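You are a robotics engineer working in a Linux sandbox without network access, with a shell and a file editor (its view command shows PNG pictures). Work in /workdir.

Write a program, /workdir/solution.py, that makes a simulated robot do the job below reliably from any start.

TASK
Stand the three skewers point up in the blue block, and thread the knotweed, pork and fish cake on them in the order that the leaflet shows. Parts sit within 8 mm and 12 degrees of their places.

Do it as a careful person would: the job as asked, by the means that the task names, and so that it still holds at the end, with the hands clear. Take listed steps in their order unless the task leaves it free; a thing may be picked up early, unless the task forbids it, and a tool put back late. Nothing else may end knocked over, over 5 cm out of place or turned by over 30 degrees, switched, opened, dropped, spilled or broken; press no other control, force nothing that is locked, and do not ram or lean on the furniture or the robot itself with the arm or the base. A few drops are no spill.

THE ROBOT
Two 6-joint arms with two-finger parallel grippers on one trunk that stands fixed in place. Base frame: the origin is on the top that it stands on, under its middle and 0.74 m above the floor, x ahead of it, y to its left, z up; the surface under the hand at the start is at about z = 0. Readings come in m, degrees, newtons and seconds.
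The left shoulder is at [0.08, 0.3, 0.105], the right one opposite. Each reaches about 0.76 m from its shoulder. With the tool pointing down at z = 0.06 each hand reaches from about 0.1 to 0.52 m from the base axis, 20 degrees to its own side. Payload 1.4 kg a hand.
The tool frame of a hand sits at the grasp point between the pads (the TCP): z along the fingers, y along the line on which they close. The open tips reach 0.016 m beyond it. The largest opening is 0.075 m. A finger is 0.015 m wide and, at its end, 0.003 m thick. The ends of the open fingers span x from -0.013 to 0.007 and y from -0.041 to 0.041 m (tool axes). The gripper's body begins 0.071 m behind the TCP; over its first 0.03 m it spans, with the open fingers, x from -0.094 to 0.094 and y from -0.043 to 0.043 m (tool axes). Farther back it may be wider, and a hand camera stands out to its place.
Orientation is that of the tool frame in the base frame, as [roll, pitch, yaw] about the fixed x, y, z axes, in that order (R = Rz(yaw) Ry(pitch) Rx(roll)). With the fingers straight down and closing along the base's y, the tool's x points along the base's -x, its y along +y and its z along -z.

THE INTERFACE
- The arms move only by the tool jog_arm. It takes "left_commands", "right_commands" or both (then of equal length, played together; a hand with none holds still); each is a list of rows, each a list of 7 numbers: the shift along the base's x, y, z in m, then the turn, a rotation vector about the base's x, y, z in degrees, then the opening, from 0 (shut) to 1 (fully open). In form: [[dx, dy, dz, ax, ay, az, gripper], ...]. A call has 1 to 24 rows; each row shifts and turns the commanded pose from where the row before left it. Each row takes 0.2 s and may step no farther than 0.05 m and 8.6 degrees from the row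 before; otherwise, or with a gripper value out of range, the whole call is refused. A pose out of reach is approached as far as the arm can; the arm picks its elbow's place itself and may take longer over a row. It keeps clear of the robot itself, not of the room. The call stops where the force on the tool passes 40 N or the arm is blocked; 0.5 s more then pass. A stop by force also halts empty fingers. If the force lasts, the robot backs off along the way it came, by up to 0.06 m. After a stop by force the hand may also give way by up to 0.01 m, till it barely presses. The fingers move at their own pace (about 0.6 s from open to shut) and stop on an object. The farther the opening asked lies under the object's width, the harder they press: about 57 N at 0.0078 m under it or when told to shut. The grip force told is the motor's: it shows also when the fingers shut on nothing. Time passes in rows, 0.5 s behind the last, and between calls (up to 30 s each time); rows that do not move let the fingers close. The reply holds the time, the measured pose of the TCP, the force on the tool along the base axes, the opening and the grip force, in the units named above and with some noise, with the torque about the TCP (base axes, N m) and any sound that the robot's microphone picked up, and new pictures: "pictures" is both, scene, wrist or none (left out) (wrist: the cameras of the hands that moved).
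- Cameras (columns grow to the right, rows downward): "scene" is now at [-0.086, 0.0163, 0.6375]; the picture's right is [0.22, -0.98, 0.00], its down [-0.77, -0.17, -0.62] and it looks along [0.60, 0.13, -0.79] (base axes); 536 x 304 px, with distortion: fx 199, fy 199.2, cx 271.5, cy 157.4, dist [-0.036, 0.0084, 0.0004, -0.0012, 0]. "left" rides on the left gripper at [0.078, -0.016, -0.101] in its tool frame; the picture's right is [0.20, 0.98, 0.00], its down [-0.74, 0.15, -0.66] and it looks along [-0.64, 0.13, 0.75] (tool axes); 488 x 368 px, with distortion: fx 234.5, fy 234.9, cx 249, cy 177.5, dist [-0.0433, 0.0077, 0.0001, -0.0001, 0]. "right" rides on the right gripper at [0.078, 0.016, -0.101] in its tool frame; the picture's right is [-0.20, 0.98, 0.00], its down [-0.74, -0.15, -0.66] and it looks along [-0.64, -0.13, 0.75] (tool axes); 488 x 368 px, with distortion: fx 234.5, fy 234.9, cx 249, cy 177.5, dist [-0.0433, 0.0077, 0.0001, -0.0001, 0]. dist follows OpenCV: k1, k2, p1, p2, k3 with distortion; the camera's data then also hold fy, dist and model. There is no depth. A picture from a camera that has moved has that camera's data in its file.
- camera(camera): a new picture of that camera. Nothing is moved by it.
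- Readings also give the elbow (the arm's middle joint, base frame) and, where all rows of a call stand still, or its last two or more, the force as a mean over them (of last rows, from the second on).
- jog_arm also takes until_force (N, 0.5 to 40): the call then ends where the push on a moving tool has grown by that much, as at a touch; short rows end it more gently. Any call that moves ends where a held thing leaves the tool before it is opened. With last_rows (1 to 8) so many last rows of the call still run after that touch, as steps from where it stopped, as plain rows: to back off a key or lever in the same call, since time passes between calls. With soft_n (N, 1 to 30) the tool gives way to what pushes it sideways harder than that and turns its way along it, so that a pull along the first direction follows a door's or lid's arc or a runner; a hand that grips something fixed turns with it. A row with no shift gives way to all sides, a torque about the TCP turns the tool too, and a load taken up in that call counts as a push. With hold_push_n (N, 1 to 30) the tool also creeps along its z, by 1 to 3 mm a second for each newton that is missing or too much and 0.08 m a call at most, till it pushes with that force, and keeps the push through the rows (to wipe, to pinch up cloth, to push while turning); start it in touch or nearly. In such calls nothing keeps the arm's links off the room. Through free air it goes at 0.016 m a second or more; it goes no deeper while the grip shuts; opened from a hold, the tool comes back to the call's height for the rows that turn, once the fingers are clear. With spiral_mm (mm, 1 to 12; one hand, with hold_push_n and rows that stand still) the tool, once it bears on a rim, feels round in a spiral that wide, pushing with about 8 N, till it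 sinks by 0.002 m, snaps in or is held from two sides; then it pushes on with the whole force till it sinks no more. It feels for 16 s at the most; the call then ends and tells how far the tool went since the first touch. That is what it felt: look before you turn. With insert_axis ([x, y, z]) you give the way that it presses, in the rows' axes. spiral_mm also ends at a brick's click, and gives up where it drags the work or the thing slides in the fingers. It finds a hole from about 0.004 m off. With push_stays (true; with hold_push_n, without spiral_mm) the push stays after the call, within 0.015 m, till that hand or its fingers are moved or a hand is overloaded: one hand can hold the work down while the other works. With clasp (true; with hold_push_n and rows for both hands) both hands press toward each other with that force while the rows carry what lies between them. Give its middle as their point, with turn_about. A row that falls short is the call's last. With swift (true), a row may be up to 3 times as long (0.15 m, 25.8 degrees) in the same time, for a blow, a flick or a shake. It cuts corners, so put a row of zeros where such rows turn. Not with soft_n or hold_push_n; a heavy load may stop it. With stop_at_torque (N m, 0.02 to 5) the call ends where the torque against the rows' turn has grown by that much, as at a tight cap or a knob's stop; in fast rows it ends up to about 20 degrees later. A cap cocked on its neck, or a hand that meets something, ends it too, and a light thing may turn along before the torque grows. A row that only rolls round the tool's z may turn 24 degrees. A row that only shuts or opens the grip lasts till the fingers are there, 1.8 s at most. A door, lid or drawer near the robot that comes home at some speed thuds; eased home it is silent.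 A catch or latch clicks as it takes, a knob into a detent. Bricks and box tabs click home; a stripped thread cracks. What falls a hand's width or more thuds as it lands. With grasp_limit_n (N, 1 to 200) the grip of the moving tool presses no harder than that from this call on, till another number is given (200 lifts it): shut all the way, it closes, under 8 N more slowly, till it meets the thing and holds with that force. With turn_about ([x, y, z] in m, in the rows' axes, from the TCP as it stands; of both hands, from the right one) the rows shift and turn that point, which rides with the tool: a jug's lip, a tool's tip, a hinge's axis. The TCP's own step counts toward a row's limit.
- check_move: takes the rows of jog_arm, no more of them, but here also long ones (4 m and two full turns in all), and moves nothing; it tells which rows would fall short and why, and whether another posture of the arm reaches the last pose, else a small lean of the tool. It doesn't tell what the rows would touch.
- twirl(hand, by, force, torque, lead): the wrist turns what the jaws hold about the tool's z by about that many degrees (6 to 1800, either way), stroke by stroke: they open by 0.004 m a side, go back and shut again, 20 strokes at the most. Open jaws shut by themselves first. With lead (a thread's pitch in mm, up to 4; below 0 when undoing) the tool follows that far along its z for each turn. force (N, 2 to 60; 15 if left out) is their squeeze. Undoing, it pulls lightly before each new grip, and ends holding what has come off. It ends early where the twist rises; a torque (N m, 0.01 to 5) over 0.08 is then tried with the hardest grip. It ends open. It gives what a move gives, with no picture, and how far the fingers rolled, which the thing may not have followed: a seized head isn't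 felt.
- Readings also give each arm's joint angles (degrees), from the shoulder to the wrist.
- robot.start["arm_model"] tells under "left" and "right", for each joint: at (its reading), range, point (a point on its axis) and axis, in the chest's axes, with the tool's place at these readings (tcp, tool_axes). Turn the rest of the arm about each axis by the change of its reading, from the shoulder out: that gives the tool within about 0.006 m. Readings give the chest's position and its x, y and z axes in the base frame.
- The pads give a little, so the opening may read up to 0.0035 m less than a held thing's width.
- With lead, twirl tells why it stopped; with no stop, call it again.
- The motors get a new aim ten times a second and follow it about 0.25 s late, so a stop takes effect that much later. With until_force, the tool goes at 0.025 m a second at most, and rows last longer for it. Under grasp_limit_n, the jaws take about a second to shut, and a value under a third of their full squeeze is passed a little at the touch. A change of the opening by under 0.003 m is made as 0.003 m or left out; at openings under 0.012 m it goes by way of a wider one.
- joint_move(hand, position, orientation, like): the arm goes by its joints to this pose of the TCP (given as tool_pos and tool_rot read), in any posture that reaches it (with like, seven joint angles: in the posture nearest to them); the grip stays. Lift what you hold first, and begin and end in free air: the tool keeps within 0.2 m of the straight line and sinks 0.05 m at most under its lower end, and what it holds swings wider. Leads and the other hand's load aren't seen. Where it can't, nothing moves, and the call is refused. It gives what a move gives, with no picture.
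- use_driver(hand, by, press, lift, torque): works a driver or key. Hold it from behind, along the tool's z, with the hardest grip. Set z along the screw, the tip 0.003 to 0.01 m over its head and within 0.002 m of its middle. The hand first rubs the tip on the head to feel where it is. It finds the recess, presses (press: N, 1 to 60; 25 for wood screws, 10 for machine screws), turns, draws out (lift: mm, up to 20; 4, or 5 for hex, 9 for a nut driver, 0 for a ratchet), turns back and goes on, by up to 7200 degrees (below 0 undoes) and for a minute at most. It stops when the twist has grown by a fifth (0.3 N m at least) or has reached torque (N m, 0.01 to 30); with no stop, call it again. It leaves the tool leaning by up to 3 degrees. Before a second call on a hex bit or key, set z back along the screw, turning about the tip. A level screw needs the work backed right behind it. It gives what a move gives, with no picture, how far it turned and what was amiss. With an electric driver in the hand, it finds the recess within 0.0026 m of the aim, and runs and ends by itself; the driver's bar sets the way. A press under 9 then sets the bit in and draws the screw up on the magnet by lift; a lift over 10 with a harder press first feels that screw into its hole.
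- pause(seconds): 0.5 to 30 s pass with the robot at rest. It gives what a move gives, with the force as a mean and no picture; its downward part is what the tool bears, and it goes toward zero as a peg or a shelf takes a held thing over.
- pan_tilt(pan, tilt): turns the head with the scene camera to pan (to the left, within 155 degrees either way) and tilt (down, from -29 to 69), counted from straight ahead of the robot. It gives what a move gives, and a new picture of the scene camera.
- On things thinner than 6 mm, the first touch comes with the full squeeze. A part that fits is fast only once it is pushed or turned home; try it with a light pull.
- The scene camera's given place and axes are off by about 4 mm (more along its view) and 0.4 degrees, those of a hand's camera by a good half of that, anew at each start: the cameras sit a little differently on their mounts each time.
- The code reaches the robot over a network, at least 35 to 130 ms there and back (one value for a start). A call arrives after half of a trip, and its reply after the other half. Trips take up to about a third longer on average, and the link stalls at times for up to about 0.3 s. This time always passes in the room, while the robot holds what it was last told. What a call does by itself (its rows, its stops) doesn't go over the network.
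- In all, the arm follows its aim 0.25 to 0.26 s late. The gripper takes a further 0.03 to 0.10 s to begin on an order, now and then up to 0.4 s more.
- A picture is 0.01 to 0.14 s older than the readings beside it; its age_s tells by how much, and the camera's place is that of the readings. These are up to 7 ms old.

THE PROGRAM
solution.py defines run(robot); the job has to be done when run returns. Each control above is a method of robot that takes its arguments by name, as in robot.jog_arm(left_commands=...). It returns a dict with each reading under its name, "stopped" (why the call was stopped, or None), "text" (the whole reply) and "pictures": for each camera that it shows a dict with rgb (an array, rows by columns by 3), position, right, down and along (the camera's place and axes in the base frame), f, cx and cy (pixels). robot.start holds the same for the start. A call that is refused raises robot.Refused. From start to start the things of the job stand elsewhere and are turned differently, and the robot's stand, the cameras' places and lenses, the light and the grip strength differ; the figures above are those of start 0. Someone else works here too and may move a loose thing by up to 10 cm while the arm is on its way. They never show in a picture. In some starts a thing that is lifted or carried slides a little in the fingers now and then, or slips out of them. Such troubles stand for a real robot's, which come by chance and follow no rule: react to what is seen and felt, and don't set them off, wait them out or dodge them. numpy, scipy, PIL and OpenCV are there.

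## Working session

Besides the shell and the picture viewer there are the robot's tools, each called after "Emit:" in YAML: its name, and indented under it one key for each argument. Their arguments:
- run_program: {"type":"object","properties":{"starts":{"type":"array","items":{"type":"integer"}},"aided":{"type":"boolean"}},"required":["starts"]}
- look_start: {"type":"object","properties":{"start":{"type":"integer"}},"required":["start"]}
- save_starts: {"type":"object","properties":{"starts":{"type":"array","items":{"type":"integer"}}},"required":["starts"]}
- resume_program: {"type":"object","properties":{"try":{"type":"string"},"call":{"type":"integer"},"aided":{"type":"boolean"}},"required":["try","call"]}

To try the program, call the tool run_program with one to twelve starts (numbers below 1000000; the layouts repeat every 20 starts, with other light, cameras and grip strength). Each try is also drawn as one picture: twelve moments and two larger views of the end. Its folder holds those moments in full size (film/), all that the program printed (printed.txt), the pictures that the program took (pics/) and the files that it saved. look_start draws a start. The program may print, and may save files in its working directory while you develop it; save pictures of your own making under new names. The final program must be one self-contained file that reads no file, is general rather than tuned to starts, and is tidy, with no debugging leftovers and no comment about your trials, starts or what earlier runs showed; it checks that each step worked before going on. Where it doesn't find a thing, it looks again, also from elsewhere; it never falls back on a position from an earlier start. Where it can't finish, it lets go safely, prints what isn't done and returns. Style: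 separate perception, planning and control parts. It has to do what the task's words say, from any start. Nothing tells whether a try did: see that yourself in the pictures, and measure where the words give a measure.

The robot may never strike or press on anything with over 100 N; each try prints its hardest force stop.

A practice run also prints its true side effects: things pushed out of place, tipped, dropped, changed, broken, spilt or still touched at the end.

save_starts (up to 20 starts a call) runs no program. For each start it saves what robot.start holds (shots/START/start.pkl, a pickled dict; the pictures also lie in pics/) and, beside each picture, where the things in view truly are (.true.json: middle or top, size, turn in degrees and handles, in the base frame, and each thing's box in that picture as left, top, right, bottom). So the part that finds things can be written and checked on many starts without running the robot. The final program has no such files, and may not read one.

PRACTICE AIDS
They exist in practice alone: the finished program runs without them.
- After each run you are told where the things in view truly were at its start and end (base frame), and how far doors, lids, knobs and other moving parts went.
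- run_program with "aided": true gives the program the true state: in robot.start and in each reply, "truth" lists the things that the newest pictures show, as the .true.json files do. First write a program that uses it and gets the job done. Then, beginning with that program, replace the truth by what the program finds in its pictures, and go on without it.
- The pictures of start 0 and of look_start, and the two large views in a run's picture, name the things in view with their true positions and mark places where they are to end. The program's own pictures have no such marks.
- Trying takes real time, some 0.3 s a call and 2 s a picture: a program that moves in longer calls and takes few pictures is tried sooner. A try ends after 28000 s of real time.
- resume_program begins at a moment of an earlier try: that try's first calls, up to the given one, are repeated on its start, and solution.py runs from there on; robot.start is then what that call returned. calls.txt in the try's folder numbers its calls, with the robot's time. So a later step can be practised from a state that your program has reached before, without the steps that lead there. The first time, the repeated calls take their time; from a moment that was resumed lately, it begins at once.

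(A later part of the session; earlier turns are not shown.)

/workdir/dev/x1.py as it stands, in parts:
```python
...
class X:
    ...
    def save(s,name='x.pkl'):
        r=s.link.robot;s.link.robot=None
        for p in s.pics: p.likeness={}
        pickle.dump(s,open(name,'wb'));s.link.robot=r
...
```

Emit:
run_program:
  starts: [64,65,66,67,68,69,70,71,72,73,74,75]
  aided: false

```text
start 64: the program ran to its end; ended at 951 s after 611 calls; force stops 0; side effects: none; picture: runs/036_start64/film.png
truly, at the start (base frame, m): blue skewer block middle [0.234, -0.12, 0.02], turned 170.0 degrees; bamboo skewer middle [0.234, 0.047, 0.081], turned -97.0 degrees; bamboo skewer middle [0.284, 0.041, 0.081], turned -97.0 degrees; bamboo skewer middle [0.334, 0.035, 0.081], turned -97.0 degrees; pork roll middle [0.228, -0.298, 0.012], turned -90.0 degrees; knotweed ring middle [0.228, 0.267, 0.013], turned -90.0 degrees; pork roll middle [0.228, -0.35, 0.012], turned -90.0 degrees; knotweed ring middle [0.252, 0.213, 0.01], turned -7.0 degrees; knotweed ring middle [0.247, 0.156, 0.01], turned -52.0 degrees; fish cake ring middle [0.292, -0.298, 0.012], turned -90.0 degrees; knotweed ring middle [0.292, 0.267, 0.013], turned -90.0 degrees; fish cake ring middle [0.292, -0.35, 0.012], turned -90.0 degrees; knotweed ring middle [0.292, 0.215, 0.013], turned -90.0 degrees; fish cake ring middle [0.292, -0.402, 0.012], turned -90.0 degrees; knotweed ring middle [0.292, 0.163, 0.013], turned -90.0 degrees; pork roll tray middle [0.26, -0.35, 0.009], turned -90.0 degrees
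truly, at the end (base frame, m): blue skewer block middle [0.234, -0.12, 0.02], turned 170.0 degrees; bamboo skewer middle [0.173, -0.109, 0.084], turned 168.0 degrees; bamboo skewer middle [0.295, -0.13, 0.084], turned -11.0 degrees; bamboo skewer middle [0.235, -0.119, 0.084], turned 170.0 degrees; pork roll middle [0.234, -0.119, 0.121], turned 18.0 degrees; pork roll middle [0.173, -0.108, 0.097], turned 71.0 degrees; knotweed ring middle [0.295, -0.131, 0.12], turned 48.0 degrees; knotweed ring middle [0.173, -0.11, 0.12], turned 103.0 degrees; fish cake ring middle [0.294, -0.132, 0.097], turned -11.0 degrees; pork roll middle [0.175, -0.108, 0.051], turned 103.0 degrees; fish cake ring middle [0.234, -0.121, 0.075], turned 90.0 degrees; knotweed ring middle [0.233, -0.12, 0.052], turned 158.0 degrees; pork roll tray middle [0.26, -0.35, 0.009], turned -90.0 degrees; knotweed ring tray middle [0.26, 0.215, 0.009], turned -90.0 degrees; skewer holder middle [0.286, 0.04, 0.013], turned -98.0 degrees; skewer leaflet middle [0.497, -0.073, 0.133], turned -90.0 degrees
Done.

start 65: the program ran to its end; ended at 1056 s after 636 calls; force stops 0; side effects: none; picture: runs/036_start65/film.png
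truly, at the start (base frame, m): blue skewer block middle [0.268, -0.089, 0.02], turned 6.0 degrees; bamboo skewer middle [0.284, 0.03, 0.081], turned -88.0 degrees; bamboo skewer middle [0.334, 0.032, 0.081], turned -88.0 degrees; bamboo skewer middle [0.384, 0.034, 0.081], turned -88.0 degrees; pork roll middle [0.278, -0.298, 0.012], turned -90.0 degrees; knotweed ring middle [0.297, 0.27, 0.013], turned -95.0 degrees; pork roll middle [0.278, -0.35, 0.012], turned -90.0 degrees; knotweed ring middle [0.321, 0.224, 0.01], turned -59.0 degrees; knotweed ring middle [0.277, 0.162, 0.01], turned 34.0 degrees; fish cake ring middle [0.342, -0.298, 0.012], turned -90.0 degrees; knotweed ring middle [0.361, 0.264, 0.013], turned -95.0 degrees; pork roll middle [0.278, -0.402, 0.012], turned -90.0 degrees; fish cake ring middle [0.342, -0.35, 0.012], turned -90.0 degrees; knotweed ring middle [0.356, 0.212, 0.013], turned -95.0 degrees; fish cake ring middle [0.332, -0.4, 0.012], turned -177.0 degrees; knotweed ring middle [0.328, 0.157, 0.01], turned 85.0 degrees
truly, at the end (base frame, m): blue skewer block middle [0.268, -0.089, 0.02], turned 6.0 degrees; bamboo skewer middle [0.268, -0.09, 0.084], turned 6.0 degrees; bamboo skewer middle [0.329, -0.08, 0.084], turned 6.0 degrees; pork roll middle [0.33, -0.082, 0.051], turned -41.0 degrees; pork roll middle [0.329, -0.08, 0.097], turned -77.0 degrees; knotweed ring middle [0.207, -0.094, 0.12], turned 99.0 degrees; fish cake ring middle [0.204, -0.094, 0.051], turned 40.0 degrees; pork roll middle [0.267, -0.09, 0.121], turned 34.0 degrees; fish cake ring middle [0.267, -0.092, 0.075], turned 37.0 degrees; fish cake ring middle [0.205, -0.096, 0.097], turned -48.0 degrees; knotweed ring middle [0.329, -0.079,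 0.12], turned 159.0 degrees; pork roll tray middle [0.31, -0.35, 0.009], turned -90.0 degrees; knotweed ring tray middle [0.325, 0.215, 0.009], turned -95.0 degrees; skewer holder middle [0.336, 0.033, 0.013], turned -88.0 degrees; skewer leaflet middle [0.571, -0.126, 0.133], turned -99.0 degrees
Done.

start 66: the program ran to its end; ended at 922 s after 588 calls; force stops 0; side effects: none; picture: runs/036_start66/film.png
truly, at the start (base frame, m): blue skewer block middle [0.316, -0.012, 0.02], turned 135.0 degrees; bamboo skewer middle [0.263, 0.13, 0.081], turned -91.0 degrees; bamboo skewer middle [0.313, 0.129, 0.081], turned -91.0 degrees; bamboo skewer middle [0.363, 0.128, 0.081], turned -91.0 degrees; pork roll middle [0.278, -0.198, 0.012], turned -90.0 degrees; knotweed ring middle [0.278, 0.367, 0.013], turned -90.0 degrees; pork roll middle [0.278, -0.25, 0.012], turned -90.0 degrees; knotweed ring middle [0.278, 0.315, 0.013], turned -90.0 degrees; knotweed ring middle [0.276, 0.282, 0.01], turned 108.0 degrees; fish cake ring middle [0.342, -0.198, 0.012], turned -90.0 degrees; knotweed ring middle [0.342, 0.367, 0.013], turned -90.0 degrees; pork roll middle [0.289, -0.315, 0.012], turned 88.0 degrees; fish cake ring middle [0.342, -0.25, 0.012], turned -90.0 degrees; knotweed ring middle [0.318, 0.304, 0.01], turned 138.0 degrees; fish cake ring middle [0.342, -0.302, 0.012], turned -90.0 degrees; knotweed ring middle [0.361, 0.319, 0.01], turned 69.0 degrees
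truly, at the end (base frame, m): blue skewer block middle [0.316, -0.012, 0.02], turned 135.0 degrees; bamboo skewer middle [0.359, -0.056, 0.084], turned -42.0 degrees; bamboo skewer middle [0.315, -0.012, 0.084], turned 130.0 degrees; pork roll middle [0.27, 0.034, 0.097], turned -98.0 degrees; pork roll middle [0.314, -0.012, 0.121], turned -23.0 degrees; knotweed ring middle [0.269, 0.033, 0.12], turned 42.0 degrees; fish cake ring middle [0.357, -0.054, 0.051], turned -91.0 degrees; pork roll middle [0.273, 0.033, 0.051], turned -156.0 degrees; fish cake ring middle [0.316, -0.011, 0.075], turned -105.0 degrees; fish cake ring middle [0.357, -0.055, 0.097], turned 11.0 degrees; knotweed ring middle [0.359, -0.056, 0.12], turned 107.0 degrees; knotweed ring tray middle [0.31, 0.315, 0.009], turned -90.0 degrees; pork roll tray middle [0.31, -0.25, 0.009], turned -90.0 degrees; skewer holder middle [0.312, 0.129, 0.013], turned -91.0 degrees; skewer leaflet middle [0.547, 0.044, 0.133], turned -92.0 degrees
Done.

start 67: the program ran to its end; ended at 854 s after 526 calls; force stops 0; side effects: none; picture: runs/036_start67/film.png
truly, at the start (base frame, m): blue skewer block middle [0.226, -0.049, 0.02], turned 112.0 degrees; bamboo skewer middle [0.231, 0.1, 0.081], turned -89.0 degrees; bamboo skewer middle [0.281, 0.101, 0.081], turned -89.0 degrees; bamboo skewer middle [0.331, 0.102, 0.081], turned -89.0 degrees; pork roll middle [0.228, -0.248, 0.012], turned -90.0 degrees; knotweed ring middle [0.228, 0.317, 0.013], turned -90.0 degrees; pork roll middle [0.228, -0.3, 0.012], turned -90.0 degrees; knotweed ring middle [0.255, 0.257, 0.01], turned -10.0 degrees; knotweed ring middle [0.228, 0.213, 0.013], turned -90.0 degrees; fish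 cake ring middle [0.292, -0.248, 0.012], turned -90.0 degrees; knotweed ring middle [0.292, 0.317, 0.013], turned -90.0 degrees; pork roll middle [0.228, -0.352, 0.012], turned -90.0 degrees; fish cake ring middle [0.292, -0.3, 0.012], turned -90.0 degrees; knotweed ring middle [0.292, 0.265, 0.013], turned -90.0 degrees; fish cake ring middle [0.292, -0.352, 0.012], turned -90.0 degrees; knotweed ring middle [0.292, 0.213, 0.013], turned -90.0 degrees
truly, at the end (base frame, m): blue skewer block middle [0.226, -0.049, 0.02], turned 112.0 degrees; bamboo skewer middle [0.247, -0.107, 0.084], turned -68.0 degrees; bamboo skewer middle [0.226, -0.048, 0.084], turned -67.0 degrees; pork roll middle [0.203, 0.009, 0.051], turned -81.0 degrees; pork roll middle [0.203, 0.01, 0.097], turned -72.0 degrees; knotweed ring middle [0.244, -0.108, 0.12], turned 74.0 degrees; fish cake ring middle [0.245, -0.107, 0.097], turned -71.0 degrees; knotweed ring middle [0.201, 0.01, 0.12], turned 166.0 degrees; pork roll middle [0.225, -0.048, 0.121], turned 39.0 degrees; fish cake ring middle [0.246, -0.106, 0.051], turned -15.0 degrees; fish cake ring middle [0.224, -0.047, 0.075], turned 25.0 degrees; pork roll tray middle [0.26, -0.3, 0.009], turned -90.0 degrees; knotweed ring tray middle [0.26, 0.265, 0.009], turned -90.0 degrees; skewer holder middle [0.282, 0.101, 0.013], turned -89.0 degrees; skewer leaflet middle [0.53, -0.028, 0.133], turned -95.0 degrees
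Done.

start 68: the program ran to its end; ended at 900 s after 568 calls; force stops 0; side effects: none; picture: runs/036_start68/film.png
truly, at the start (base frame, m): blue skewer block middle [0.333, -0.045, 0.02], turned -37.0 degrees; bamboo skewer middle [0.295, 0.099, 0.081], turned -91.0 degrees; bamboo skewer middle [0.345, 0.098, 0.081], turned -91.0 degrees; bamboo skewer middle [0.395, 0.097, 0.081], turned -91.0 degrees; pork roll middle [0.278, -0.248, 0.012], turned -90.0 degrees; knotweed ring middle [0.278, 0.317, 0.013], turned -90.0 degrees; pork roll middle [0.278, -0.3, 0.012], turned -90.0 degrees; knotweed ring middle [0.28, 0.279, 0.01], turned 71.0 degrees; knotweed ring middle [0.302, 0.232, 0.01], turned 58.0 degrees; fish cake ring middle [0.342, -0.248, 0.012], turned -90.0 degrees; knotweed ring middle [0.342, 0.317, 0.013], turned -90.0 degrees; pork roll middle [0.278, -0.352, 0.012], turned -90.0 degrees; fish cake ring middle [0.342, -0.3, 0.012], turned -90.0 degrees; knotweed ring middle [0.357, 0.272, 0.01], turned -22.0 degrees; fish cake ring middle [0.367, -0.343, 0.012], turned 176.0 degrees; knotweed ring middle [0.342, 0.213, 0.013], turned -90.0 degrees
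truly, at the end (base frame, m): blue skewer block middle [0.333, -0.045, 0.02], turned -37.0 degrees; bamboo skewer middle [0.333, -0.044, 0.084], turned -35.0 degrees; bamboo skewer middle [0.382, -0.083, 0.084], turned -37.0 degrees; pork roll middle [0.284, -0.007, 0.097], turned -108.0 degrees; pork roll middle [0.283, -0.006, 0.051], turned -15.0 degrees; knotweed ring middle [0.285, -0.006, 0.12], turned 115.0 degrees; fish cake ring middle [0.385, -0.082, 0.051], turned -105.0 degrees; pork roll middle [0.332, -0.042, 0.121], turned 43.0 degrees; fish cake ring middle [0.333, -0.044, 0.075], turned -27.0 degrees; knotweed ring middle [0.383, -0.082, 0.12], turned 60.0 degrees; fish cake ring middle [0.381, -0.082, 0.097], turned -133.0 degrees; pork roll tray middle [0.31, -0.3, 0.009], turned -90.0 degrees; knotweed ring tray middle [0.31, 0.265, 0.009], turned -90.0 degrees; skewer holder middle [0.343, 0.098, 0.013], turned -91.0 degrees; skewer leaflet middle [0.579, -0.071, 0.133], turned -92.0 degrees
Done.

start 69: the program ran to its end; ended at 933 s after 568 calls; force stops 0; side effects: none; picture: runs/036_start69/film.png
truly, at the start (base frame, m): blue skewer block middle [0.207, -0.006, 0.02], turned -137.0 degrees; bamboo skewer middle [0.199, 0.135, 0.081], turned -86.0 degrees; bamboo skewer middle [0.249, 0.139, 0.081], turned -86.0 degrees; bamboo skewer middle [0.299, 0.143, 0.081], turned -86.0 degrees; pork roll middle [0.228, -0.198, 0.012], turned -90.0 degrees; knotweed ring middle [0.228, 0.367, 0.013], turned -90.0 degrees; pork roll middle [0.228, -0.25, 0.012], turned -90.0 degrees; knotweed ring middle [0.228, 0.315, 0.013], turned -90.0 degrees; knotweed ring middle [0.228, 0.263, 0.013], turned -90.0 degrees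; fish cake ring middle [0.292, -0.198, 0.012], turned -90.0 degrees; knotweed ring middle [0.292, 0.367, 0.013], turned -90.0 degrees; pork roll middle [0.23, -0.312, 0.012], turned -102.0 degrees; fish cake ring middle [0.276, -0.257, 0.012], turned 17.0 degrees; knotweed ring middle [0.292, 0.315, 0.013], turned -90.0 degrees; fish cake ring middle [0.292, -0.302, 0.012], turned -90.0 degrees; knotweed ring middle [0.27, 0.282, 0.01], turned 144.0 degrees
truly, at the end (base frame, m): blue skewer block middle [0.207, -0.006, 0.02], turned -137.0 degrees; bamboo skewer middle [0.162, -0.048, 0.084], turned -136.0 degrees; bamboo skewer middle [0.207, -0.005, 0.084], turned -137.0 degrees; bamboo skewer middle [0.252, 0.037, 0.084], turned -137.0 degrees; pork roll middle [0.25, 0.037, 0.097], turned -91.0 degrees; knotweed ring middle [0.205, -0.006, 0.098], turned 124.0 degrees; pork roll middle [0.252, 0.037, 0.051], turned -95.0 degrees; fish cake ring middle [0.162, -0.05, 0.051], turned -97.0 degrees; knotweed ring middle [0.161, -0.047, 0.12], turned 149.0 degrees; pork roll middle [0.207, -0.005, 0.121], turned 40.0 degrees; fish cake ring middle [0.16, -0.047, 0.097], turned 155.0 degrees; fish cake ring middle [0.206, -0.005, 0.075], turned 47.0 degrees; knotweed ring middle [0.253, 0.038, 0.12], turned 105.0 degrees; knotweed ring tray middle [0.26, 0.315, 0.009], turned -90.0 degrees; pork roll tray middle [0.26, -0.25, 0.009], turned -90.0 degrees; skewer holder middle [0.252, 0.139, 0.013], turned -86.0 degrees
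Done.

start 70: the program ran to its end; ended at 1013 s after 636 calls; force stops 0; side effects: none; picture: runs/036_start70/film.png
truly, at the start (base frame, m): blue skewer block middle [0.256, -0.003, 0.02], turned -12.0 degrees; bamboo skewer middle [0.271, 0.114, 0.081], turned -75.0 degrees; bamboo skewer middle [0.367, 0.139, 0.081], turned -75.0 degrees; pork roll middle [0.278, -0.198, 0.012], turned -90.0 degrees; knotweed ring middle [0.278, 0.367, 0.013], turned -90.0 degrees; pork roll middle [0.278, -0.25, 0.012], turned -90.0 degrees; knotweed ring middle [0.278, 0.315, 0.013], turned -90.0 degrees; knotweed ring middle [0.278, 0.263, 0.013], turned -90.0 degrees; fish cake ring middle [0.342, -0.198, 0.012], turned -90.0 degrees; knotweed ring middle [0.342, 0.367, 0.013], turned -90.0 degrees; pork roll middle [0.278, -0.302, 0.012], turned -90.0 degrees; fish cake ring middle [0.329, -0.245, 0.012], turned 103.0 degrees; knotweed ring middle [0.342, 0.315, 0.013], turned -90.0 degrees; fish cake ring middle [0.342, -0.302, 0.012], turned -90.0 degrees; knotweed ring middle [0.342, 0.263, 0.013], turned -90.0 degrees; knotweed ring tray middle [0.31, 0.315, 0.009], turned -90.0 degrees
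truly, at the end (base frame, m): blue skewer block middle [0.256, -0.003, 0.02], turned -12.0 degrees; bamboo skewer middle [0.316, -0.015, 0.084], turned -13.0 degrees; bamboo skewer middle [0.255, -0.003, 0.084], turned 168.0 degrees; pork roll middle [0.195, 0.008, 0.097], turned -21.0 degrees; knotweed ring middle [0.195, 0.011, 0.12], turned 140.0 degrees; pork roll middle [0.255, -0.003, 0.121], turned -24.0 degrees; fish cake ring middle [0.256, -0.002, 0.075], turned -31.0 degrees; knotweed ring middle [0.316, -0.016, 0.12], turned 174.0 degrees; pork roll middle [0.194, 0.008, 0.051], turned -24.0 degrees; fish cake ring middle [0.315, -0.013, 0.051], turned -166.0 degrees; knotweed ring middle [0.319, -0.014, 0.074], turned -165.0 degrees; fish cake ring middle [0.317, -0.015, 0.097], turned -40.0 degrees; knotweed ring tray middle [0.31, 0.315, 0.009], turned -90.0 degrees; pork roll tray middle [0.31, -0.25, 0.009], turned -90.0 degrees; skewer holder middle [0.321, 0.128, 0.013], turned -75.0 degrees; skewer leaflet middle [0.569, -0.03, 0.133], turned -105.0 degrees
Setback: the skewer needs another grip.
Done.

start 71: the program ran to its end; ended at 903 s after 615 calls; force stops 0; side effects: none; picture: runs/036_start71/film.png
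truly, at the start (base frame, m): blue skewer block middle [0.319, -0.066, 0.02], turned -137.0 degrees; bamboo skewer middle [0.295, 0.112, 0.081], turned -86.0 degrees; bamboo skewer middle [0.345, 0.115, 0.081], turned -86.0 degrees; bamboo skewer middle [0.395, 0.118, 0.081], turned -86.0 degrees; pork roll middle [0.278, -0.248, 0.012], turned -90.0 degrees; knotweed ring middle [0.276, 0.318, 0.013], turned -91.0 degrees; pork roll middle [0.278, -0.3, 0.012], turned -90.0 degrees; knotweed ring middle [0.276, 0.266, 0.013], turned -91.0 degrees; knotweed ring middle [0.355, 0.225, 0.01], turned -123.0 degrees; fish cake ring middle [0.342, -0.248, 0.012], turned -90.0 degrees; knotweed ring middle [0.34, 0.317, 0.013], turned -91.0 degrees; pork roll middle [0.278, -0.352, 0.012], turned -90.0 degrees; fish cake ring middle [0.342, -0.3, 0.012], turned -90.0 degrees; knotweed ring middle [0.268, 0.229, 0.01], turned 166.0 degrees; fish cake ring middle [0.353, -0.361, 0.012], turned 116.0 degrees; knotweed ring middle [0.309, 0.216, 0.01], turned 143.0 degrees
truly, at the end (base frame, m): blue skewer block middle [0.319, -0.066, 0.02], turned -137.0 degrees; bamboo skewer middle [0.273, -0.108, 0.084], turned -137.0 degrees; bamboo skewer middle [0.364, -0.024, 0.084], turned -137.0 degrees; bamboo skewer middle [0.319, -0.066, 0.084], turned -132.0 degrees; pork roll middle [0.365, -0.027, 0.051], turned -35.0 degrees; knotweed ring middle [0.362, -0.024, 0.074], turned 159.0 degrees; pork roll middle [0.362, -0.023, 0.097], turned -139.0 degrees; knotweed ring middle [0.319, -0.069, 0.052], turned 179.0 degrees; knotweed ring middle [0.362, -0.025, 0.12], turned 69.0 degrees; fish cake ring middle [0.321, -0.066, 0.075], turned -50.0 degrees; knotweed ring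 middle [0.271, -0.108, 0.074], turned 134.0 degrees; pork roll middle [0.319, -0.066, 0.121], turned 2.0 degrees; fish cake ring middle [0.274, -0.11, 0.051], turned -37.0 degrees; knotweed ring middle [0.272, -0.11, 0.12], turned 116.0 degrees; fish cake ring middle [0.273, -0.107, 0.097], turned 116.0 degrees; knotweed ring middle [0.318, -0.067, 0.098], turned 115.0 degrees
Done.

start 72: the program ran to its end; ended at 952 s after 569 calls; force stops 0; side effects: none; picture: runs/036_start72/film.png
truly, at the start (base frame, m): blue skewer block middle [0.271, -0.018, 0.02], turned -54.0 degrees; bamboo skewer middle [0.225, 0.162, 0.081], turned -100.0 degrees; bamboo skewer middle [0.275, 0.153, 0.081], turned -100.0 degrees; bamboo skewer middle [0.324, 0.144, 0.081], turned -100.0 degrees; pork roll middle [0.228, -0.198, 0.012], turned -90.0 degrees; knotweed ring middle [0.228, 0.367, 0.013], turned -90.0 degrees; pork roll middle [0.228, -0.25, 0.012], turned -90.0 degrees; knotweed ring middle [0.228, 0.315, 0.013], turned -90.0 degrees; knotweed ring middle [0.228, 0.263, 0.013], turned -90.0 degrees; fish cake ring middle [0.292, -0.198, 0.012], turned -90.0 degrees; knotweed ring middle [0.292, 0.367, 0.013], turned -90.0 degrees; pork roll middle [0.228, -0.302, 0.012], turned -90.0 degrees; fish cake ring middle [0.292, -0.25, 0.012], turned -90.0 degrees; knotweed ring middle [0.292, 0.315, 0.013], turned -90.0 degrees; fish cake ring middle [0.294, -0.315, 0.012], turned -14.0 degrees; knotweed ring middle [0.292, 0.263, 0.013], turned -90.0 degrees
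truly, at the end (base frame, m): blue skewer block middle [0.271, -0.018, 0.02], turned -54.0 degrees; bamboo skewer middle [0.309, -0.066, 0.084], turned -54.0 degrees; bamboo skewer middle [0.271, -0.018, 0.084], turned -49.0 degrees; pork roll middle [0.233, 0.031, 0.097], turned -65.0 degrees; knotweed ring middle [0.233, 0.03, 0.12], turned 102.0 degrees; pork roll middle [0.234, 0.032, 0.051], turned -91.0 degrees; knotweed ring middle [0.308, -0.064, 0.12], turned 145.0 degrees; fish cake ring middle [0.27, -0.017, 0.075], turned -30.0 degrees; pork roll middle [0.27, -0.018, 0.121], turned 1.0 degrees; fish cake ring middle [0.309, -0.066, 0.051], turned -69.0 degrees; knotweed ring middle [0.308, -0.066, 0.074], turned 148.0 degrees; fish cake ring middle [0.309, -0.065, 0.097], turned 79.0 degrees; knotweed ring tray middle [0.26, 0.315, 0.009], turned -90.0 degrees; pork roll tray middle [0.26, -0.25, 0.009], turned -90.0 degrees; skewer holder middle [0.278, 0.153, 0.013], turned -100.0 degrees; skewer leaflet middle [0.497, 0.005, 0.133], turned -85.0 degrees
Done.

start 73: the program ran to its end; ended at 1007 s after 613 calls; force stops 0; side effects: none; picture: runs/036_start73/film.png
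truly, at the start (base frame, m): blue skewer block middle [0.322, -0.018, 0.02], turned 90.0 degrees; bamboo skewer middle [0.267, 0.151, 0.081], turned -91.0 degrees; bamboo skewer middle [0.317, 0.151, 0.081], turned -91.0 degrees; bamboo skewer middle [0.367, 0.151, 0.081], turned -91.0 degrees; pork roll middle [0.262, -0.208, 0.012], turned -89.0 degrees; knotweed ring middle [0.278, 0.367, 0.013], turned -90.0 degrees; pork roll middle [0.3, -0.253, 0.012], turned -104.0 degrees; knotweed ring middle [0.267, 0.284, 0.01], turned -52.0 degrees; knotweed ring middle [0.307, 0.266, 0.01], turned -128.0 degrees; fish cake ring middle [0.326, -0.206, 0.012], turned -89.0 degrees; knotweed ring middle [0.342, 0.367, 0.013], turned -90.0 degrees; pork roll middle [0.295, -0.319, 0.012], turned -108.0 degrees; fish cake ring middle [0.352, -0.245, 0.012], turned -34.0 degrees; knotweed ring middle [0.342, 0.315, 0.013], turned -90.0 degrees; fish cake ring middle [0.346, -0.315, 0.012], turned -118.0 degrees; knotweed ring middle [0.351, 0.264, 0.01], turned 91.0 degrees
truly, at the end (base frame, m): blue skewer block middle [0.322, -0.018, 0.02], turned 90.0 degrees; bamboo skewer middle [0.325, -0.08, 0.084], turned -90.0 degrees; bamboo skewer middle [0.322, -0.018, 0.084], turned -87.0 degrees; bamboo skewer middle [0.322, 0.044, 0.084], turned -86.0 degrees; pork roll middle [0.321, 0.045, 0.097], turned -97.0 degrees; knotweed ring middle [0.324, -0.08, 0.074], turned 132.0 degrees; pork roll middle [0.321, 0.045, 0.051], turned -113.0 degrees; knotweed ring middle [0.32, -0.019, 0.098], turned 118.0 degrees; knotweed ring middle [0.327, -0.079, 0.12], turned 128.0 degrees; fish cake ring middle [0.321, -0.079, 0.051], turned -96.0 degrees; pork roll middle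 [0.32, -0.018, 0.121], turned -61.0 degrees; fish cake ring middle [0.32, -0.017, 0.075], turned 8.0 degrees; fish cake ring middle [0.326, -0.079, 0.097], turned -177.0 degrees; knotweed ring middle [0.321, 0.044, 0.12], turned -167.0 degrees; knotweed ring tray middle [0.31, 0.315, 0.009], turned -90.0 degrees; pork roll tray middle [0.295, -0.259, 0.009], turned -89.0 degrees
Setback: the right arm has stopped: stopped in row 13 (right hand): the held thing left the tool; the commanded pose is now the measured one.
Done.

start 74: the program ran to its end; ended at 925 s after 567 calls; force stops 0; side effects: none; picture: runs/036_start74/film.png
truly, at the start (base frame, m): blue skewer block middle [0.235, 0.076, 0.02], turned 34.0 degrees; bamboo skewer middle [0.214, 0.212, 0.081], turned -86.0 degrees; bamboo skewer middle [0.264, 0.216, 0.081], turned -86.0 degrees; bamboo skewer middle [0.314, 0.22, 0.081], turned -86.0 degrees; pork roll middle [0.228, -0.148, 0.012], turned -90.0 degrees; pork roll middle [0.228, -0.2, 0.012], turned -90.0 degrees; knotweed ring middle [0.228, 0.365, 0.013], turned -90.0 degrees; knotweed ring middle [0.228, 0.313, 0.013], turned -90.0 degrees; fish cake ring middle [0.292, -0.148, 0.012], turned -90.0 degrees; knotweed ring middle [0.292, 0.417, 0.013], turned -90.0 degrees; pork roll middle [0.228, -0.252, 0.012], turned -90.0 degrees; fish cake ring middle [0.292, -0.2, 0.012], turned -90.0 degrees; knotweed ring middle [0.296, 0.378, 0.01], turned 115.0 degrees; fish cake ring middle [0.292, -0.252, 0.012], turned -90.0 degrees; knotweed ring middle [0.28, 0.311, 0.01], turned 127.0 degrees; skewer holder middle [0.266, 0.216, 0.013], turned -86.0 degrees
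truly, at the end (base frame, m): blue skewer block middle [0.235, 0.076, 0.02], turned 34.0 degrees; bamboo skewer middle [0.183, 0.042, 0.084], turned -145.0 degrees; bamboo skewer middle [0.235, 0.076, 0.084], turned -146.0 degrees; bamboo skewer middle [0.285, 0.112, 0.084], turned -146.0 degrees; pork roll middle [0.285, 0.111, 0.051], turned -140.0 degrees; pork roll middle [0.283, 0.111, 0.097], turned -25.0 degrees; fish cake ring middle [0.181, 0.044, 0.051], turned 14.0 degrees; pork roll middle [0.235, 0.076, 0.121], turned 8.0 degrees; fish cake ring middle [0.233, 0.078, 0.075], turned -19.0 degrees; knotweed ring middle [0.284, 0.113, 0.12], turned 91.0 degrees; fish cake ring middle [0.181, 0.043, 0.097], turned 7.0 degrees; knotweed ring middle [0.184, 0.043, 0.12], turned 61.0 degrees; knotweed ring tray middle [0.26, 0.365, 0.009], turned -90.0 degrees; pork roll tray middle [0.26, -0.2, 0.009], turned -90.0 degrees; skewer holder middle [0.266, 0.216, 0.013], turned -86.0 degrees; skewer leaflet middle [0.531, 0.069, 0.133], turned -85.0 degrees
Done.

start 75: the program ran to its end; ended at 999 s after 574 calls; force stops 0; side effects: none; picture: runs/036_start75/film.png
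truly, at the start (base frame, m): blue skewer block middle [0.211, 0.13, 0.02], turned 171.0 degrees; bamboo skewer middle [0.202, 0.273, 0.081], turned -92.0 degrees; bamboo skewer middle [0.252, 0.272, 0.081], turned -92.0 degrees; bamboo skewer middle [0.302, 0.27, 0.081], turned -92.0 degrees; pork roll middle [0.228, -0.098, 0.012], turned -90.0 degrees; knotweed ring middle [0.228, 0.467, 0.013], turned -90.0 degrees; pork roll middle [0.228, -0.15, 0.012], turned -90.0 degrees; knotweed ring middle [0.224, 0.428, 0.01], turned -159.0 degrees; knotweed ring middle [0.228, 0.363, 0.013], turned -90.0 degrees; fish cake ring middle [0.292, -0.098, 0.012], turned -90.0 degrees; knotweed ring middle [0.292, 0.467, 0.013], turned -90.0 degrees; pork roll middle [0.228, -0.202, 0.012], turned -90.0 degrees; fish cake ring middle [0.292, -0.15, 0.012], turned -90.0 degrees; knotweed ring middle [0.268, 0.432, 0.01], turned 141.0 degrees; fish cake ring middle [0.292, -0.202, 0.012], turned -90.0 degrees; knotweed ring middle [0.265, 0.359, 0.01], turned -168.0 degrees
truly, at the end (base frame, m): blue skewer block middle [0.211, 0.13, 0.02], turned 171.0 degrees; bamboo skewer middle [0.211, 0.13, 0.084], turned 167.0 degrees; bamboo skewer middle [0.271, 0.118, 0.084], turned 171.0 degrees; pork roll middle [0.148, 0.139, 0.051], turned -32.0 degrees; pork roll middle [0.148, 0.138, 0.097], turned -31.0 degrees; knotweed ring middle [0.272, 0.116, 0.12], turned 68.0 degrees; fish cake ring middle [0.208, 0.131, 0.075], turned -52.0 degrees; pork roll middle [0.212, 0.132, 0.121], turned 4.0 degrees; fish cake ring middle [0.27, 0.12, 0.051], turned -53.0 degrees; fish cake ring middle [0.272, 0.116, 0.097], turned 32.0 degrees; knotweed ring middle [0.149, 0.14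, 0.12], turned 117.0 degrees; knotweed ring tray middle [0.26, 0.415, 0.009], turned -90.0 degrees; skewer holder middle [0.253, 0.272, 0.013], turned -91.0 degrees; pork roll tray middle [0.26, -0.15, 0.009], turned -90.0 degrees; skewer leaflet middle [0.5, 0.091, 0.133], turned -90.0 degrees
Setback: the holder is not where it was.
Setback: the holder is not where it was.
Done.
```

```bash
cd /workdir; cmp solution.py dev/sol.py && echo same; ls runs/036_start64 runs/036_start64/film; for s in $(seq 64 75); do echo "== $s"; cat runs/036_start$s/printed.txt | cut -c1-200; done; python3 -c "
from PIL import Image
import glob
for f in sorted(glob.glob('runs/036_start64/film/*'))+['runs/036_start64/film.png']: print(f, Image.open(f).size)"; df -h /workdir | tail -1
```

```text
same
runs/036_start64:
calls.txt
film
film.png
pics
printed.txt
solution.py

runs/036_start64/film:
00_0s.png
01_31s.png
02_76s.png
03_116s.png
04_166s.png
05_235s.png
06_296s.png
07_414s.png
08_575s.png
09_722s.png
10_845s.png
11_951s.png
== 64
Done.
== 65
Done.
== 66
Done.
== 67
Done.
== 68
Done.
== 69
Done.
== 70
Setback: the skewer needs another grip.
Done.
== 71
Done.
== 72
Done.
== 73
Setback: the right arm has stopped: stopped in row 13 (right hand): the held thing left the tool; the commanded pose is now the measured one.
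Done.
== 74
Done.
== 75
Setback: the holder is not where it was.
Setback: the holder is not where it was.
Done.
runs/036_start64/film/00_0s.png (640, 400)
runs/036_start64/film/01_31s.png (640, 400)
runs/036_start64/film/02_76s.png (640, 400)
runs/036_start64/film/03_116s.png (640, 400)
runs/036_start64/film/04_166s.png (640, 400)
runs/036_start64/film/05_235s.png (640, 400)
runs/036_start64/film/06_296s.png (640, 400)
runs/036_start64/film/07_414s.png (640, 400)
runs/036_start64/film/08_575s.png (640, 400)
runs/036_start64/film/09_722s.png (640, 400)
runs/036_start64/film/10_845s.png (640, 400)
runs/036_start64/film/11_951s.png (640, 400)
runs/036_start64/film.png (1280, 1000)
/dev/vda        252G   25G   58G  30% /
```

View /workdir/runs/036_start73/film.png

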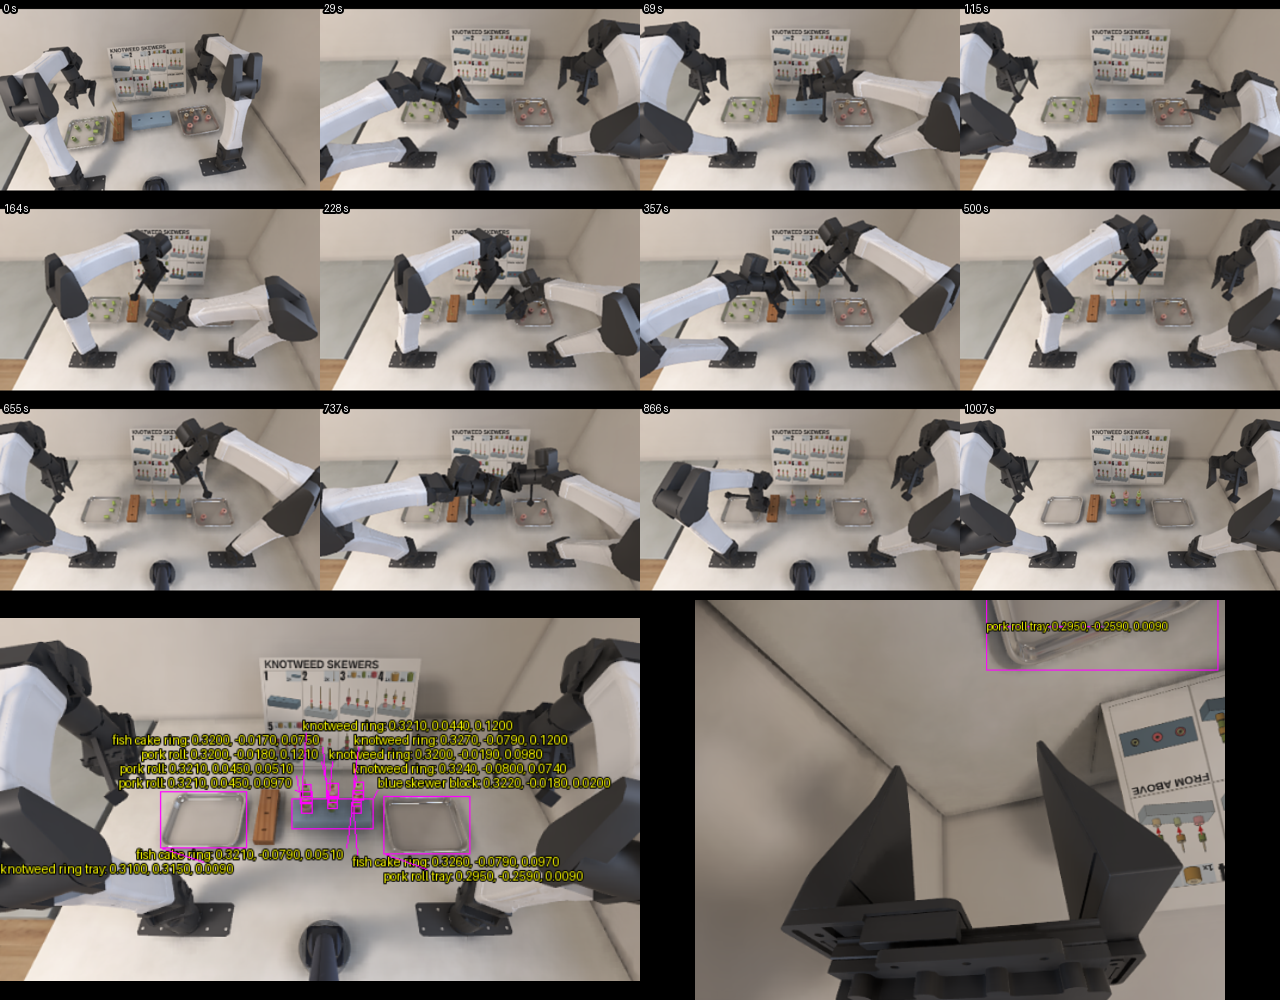

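```bash
cd /workdir; ls runs/036_start64/pics | tail -6; tail -5 runs/036_start64/calls.txt | cut -c1-200; python3 - <<'E'
from PIL import Image, ImageDraw
import glob
W,H=500,250
m=Image.new('RGB',(W*3,H*4))
for i,s in enumerate(range(64,76)):
    f=sorted(glob.glob(f'runs/036_start{s}/film/*'))[-1]
    im=Image.open(f).convert('RGB').crop((130,90,510,280)).resize((W,H),Image.LANCZOS)
    ImageDraw.Draw(im).text((4,4),str(s),fill=(255,255,0))
    m.paste(im,((i%3)*W,(i//3)*H))
m.save('tmp/ends036.png')
W,H=366,276
m=Image.new('RGB',(W*4,H*6))
for i,s in enumerate(range(64,76)):
    fs=[f for f in sorted(glob.glob(f'runs/036_start{s}/pics/*.png')) if 'scene' not in f][-2:]
    for j,f in enumerate(fs):
        im=Image.open(f).convert('RGB').resize((W,H),Image.LANCZOS)
        ImageDraw.Draw(im).text((4,4),f"{s} {f.split('/')[-1]}",fill=(255,255,0))
        m.paste(im,(((i%2)*2+j)*W,(i//2)*H))
m.save('tmp/last036.png')
E
```

```text
656_right.json
656_right.png
661_left.json
661_left.png
662_right.json
662_right.png
607 942.7 s jog_arm
608 942.8 s camera
609 942.9 s camera
610 948.3 s jog_arm
611 951.1 s jog_arm
```

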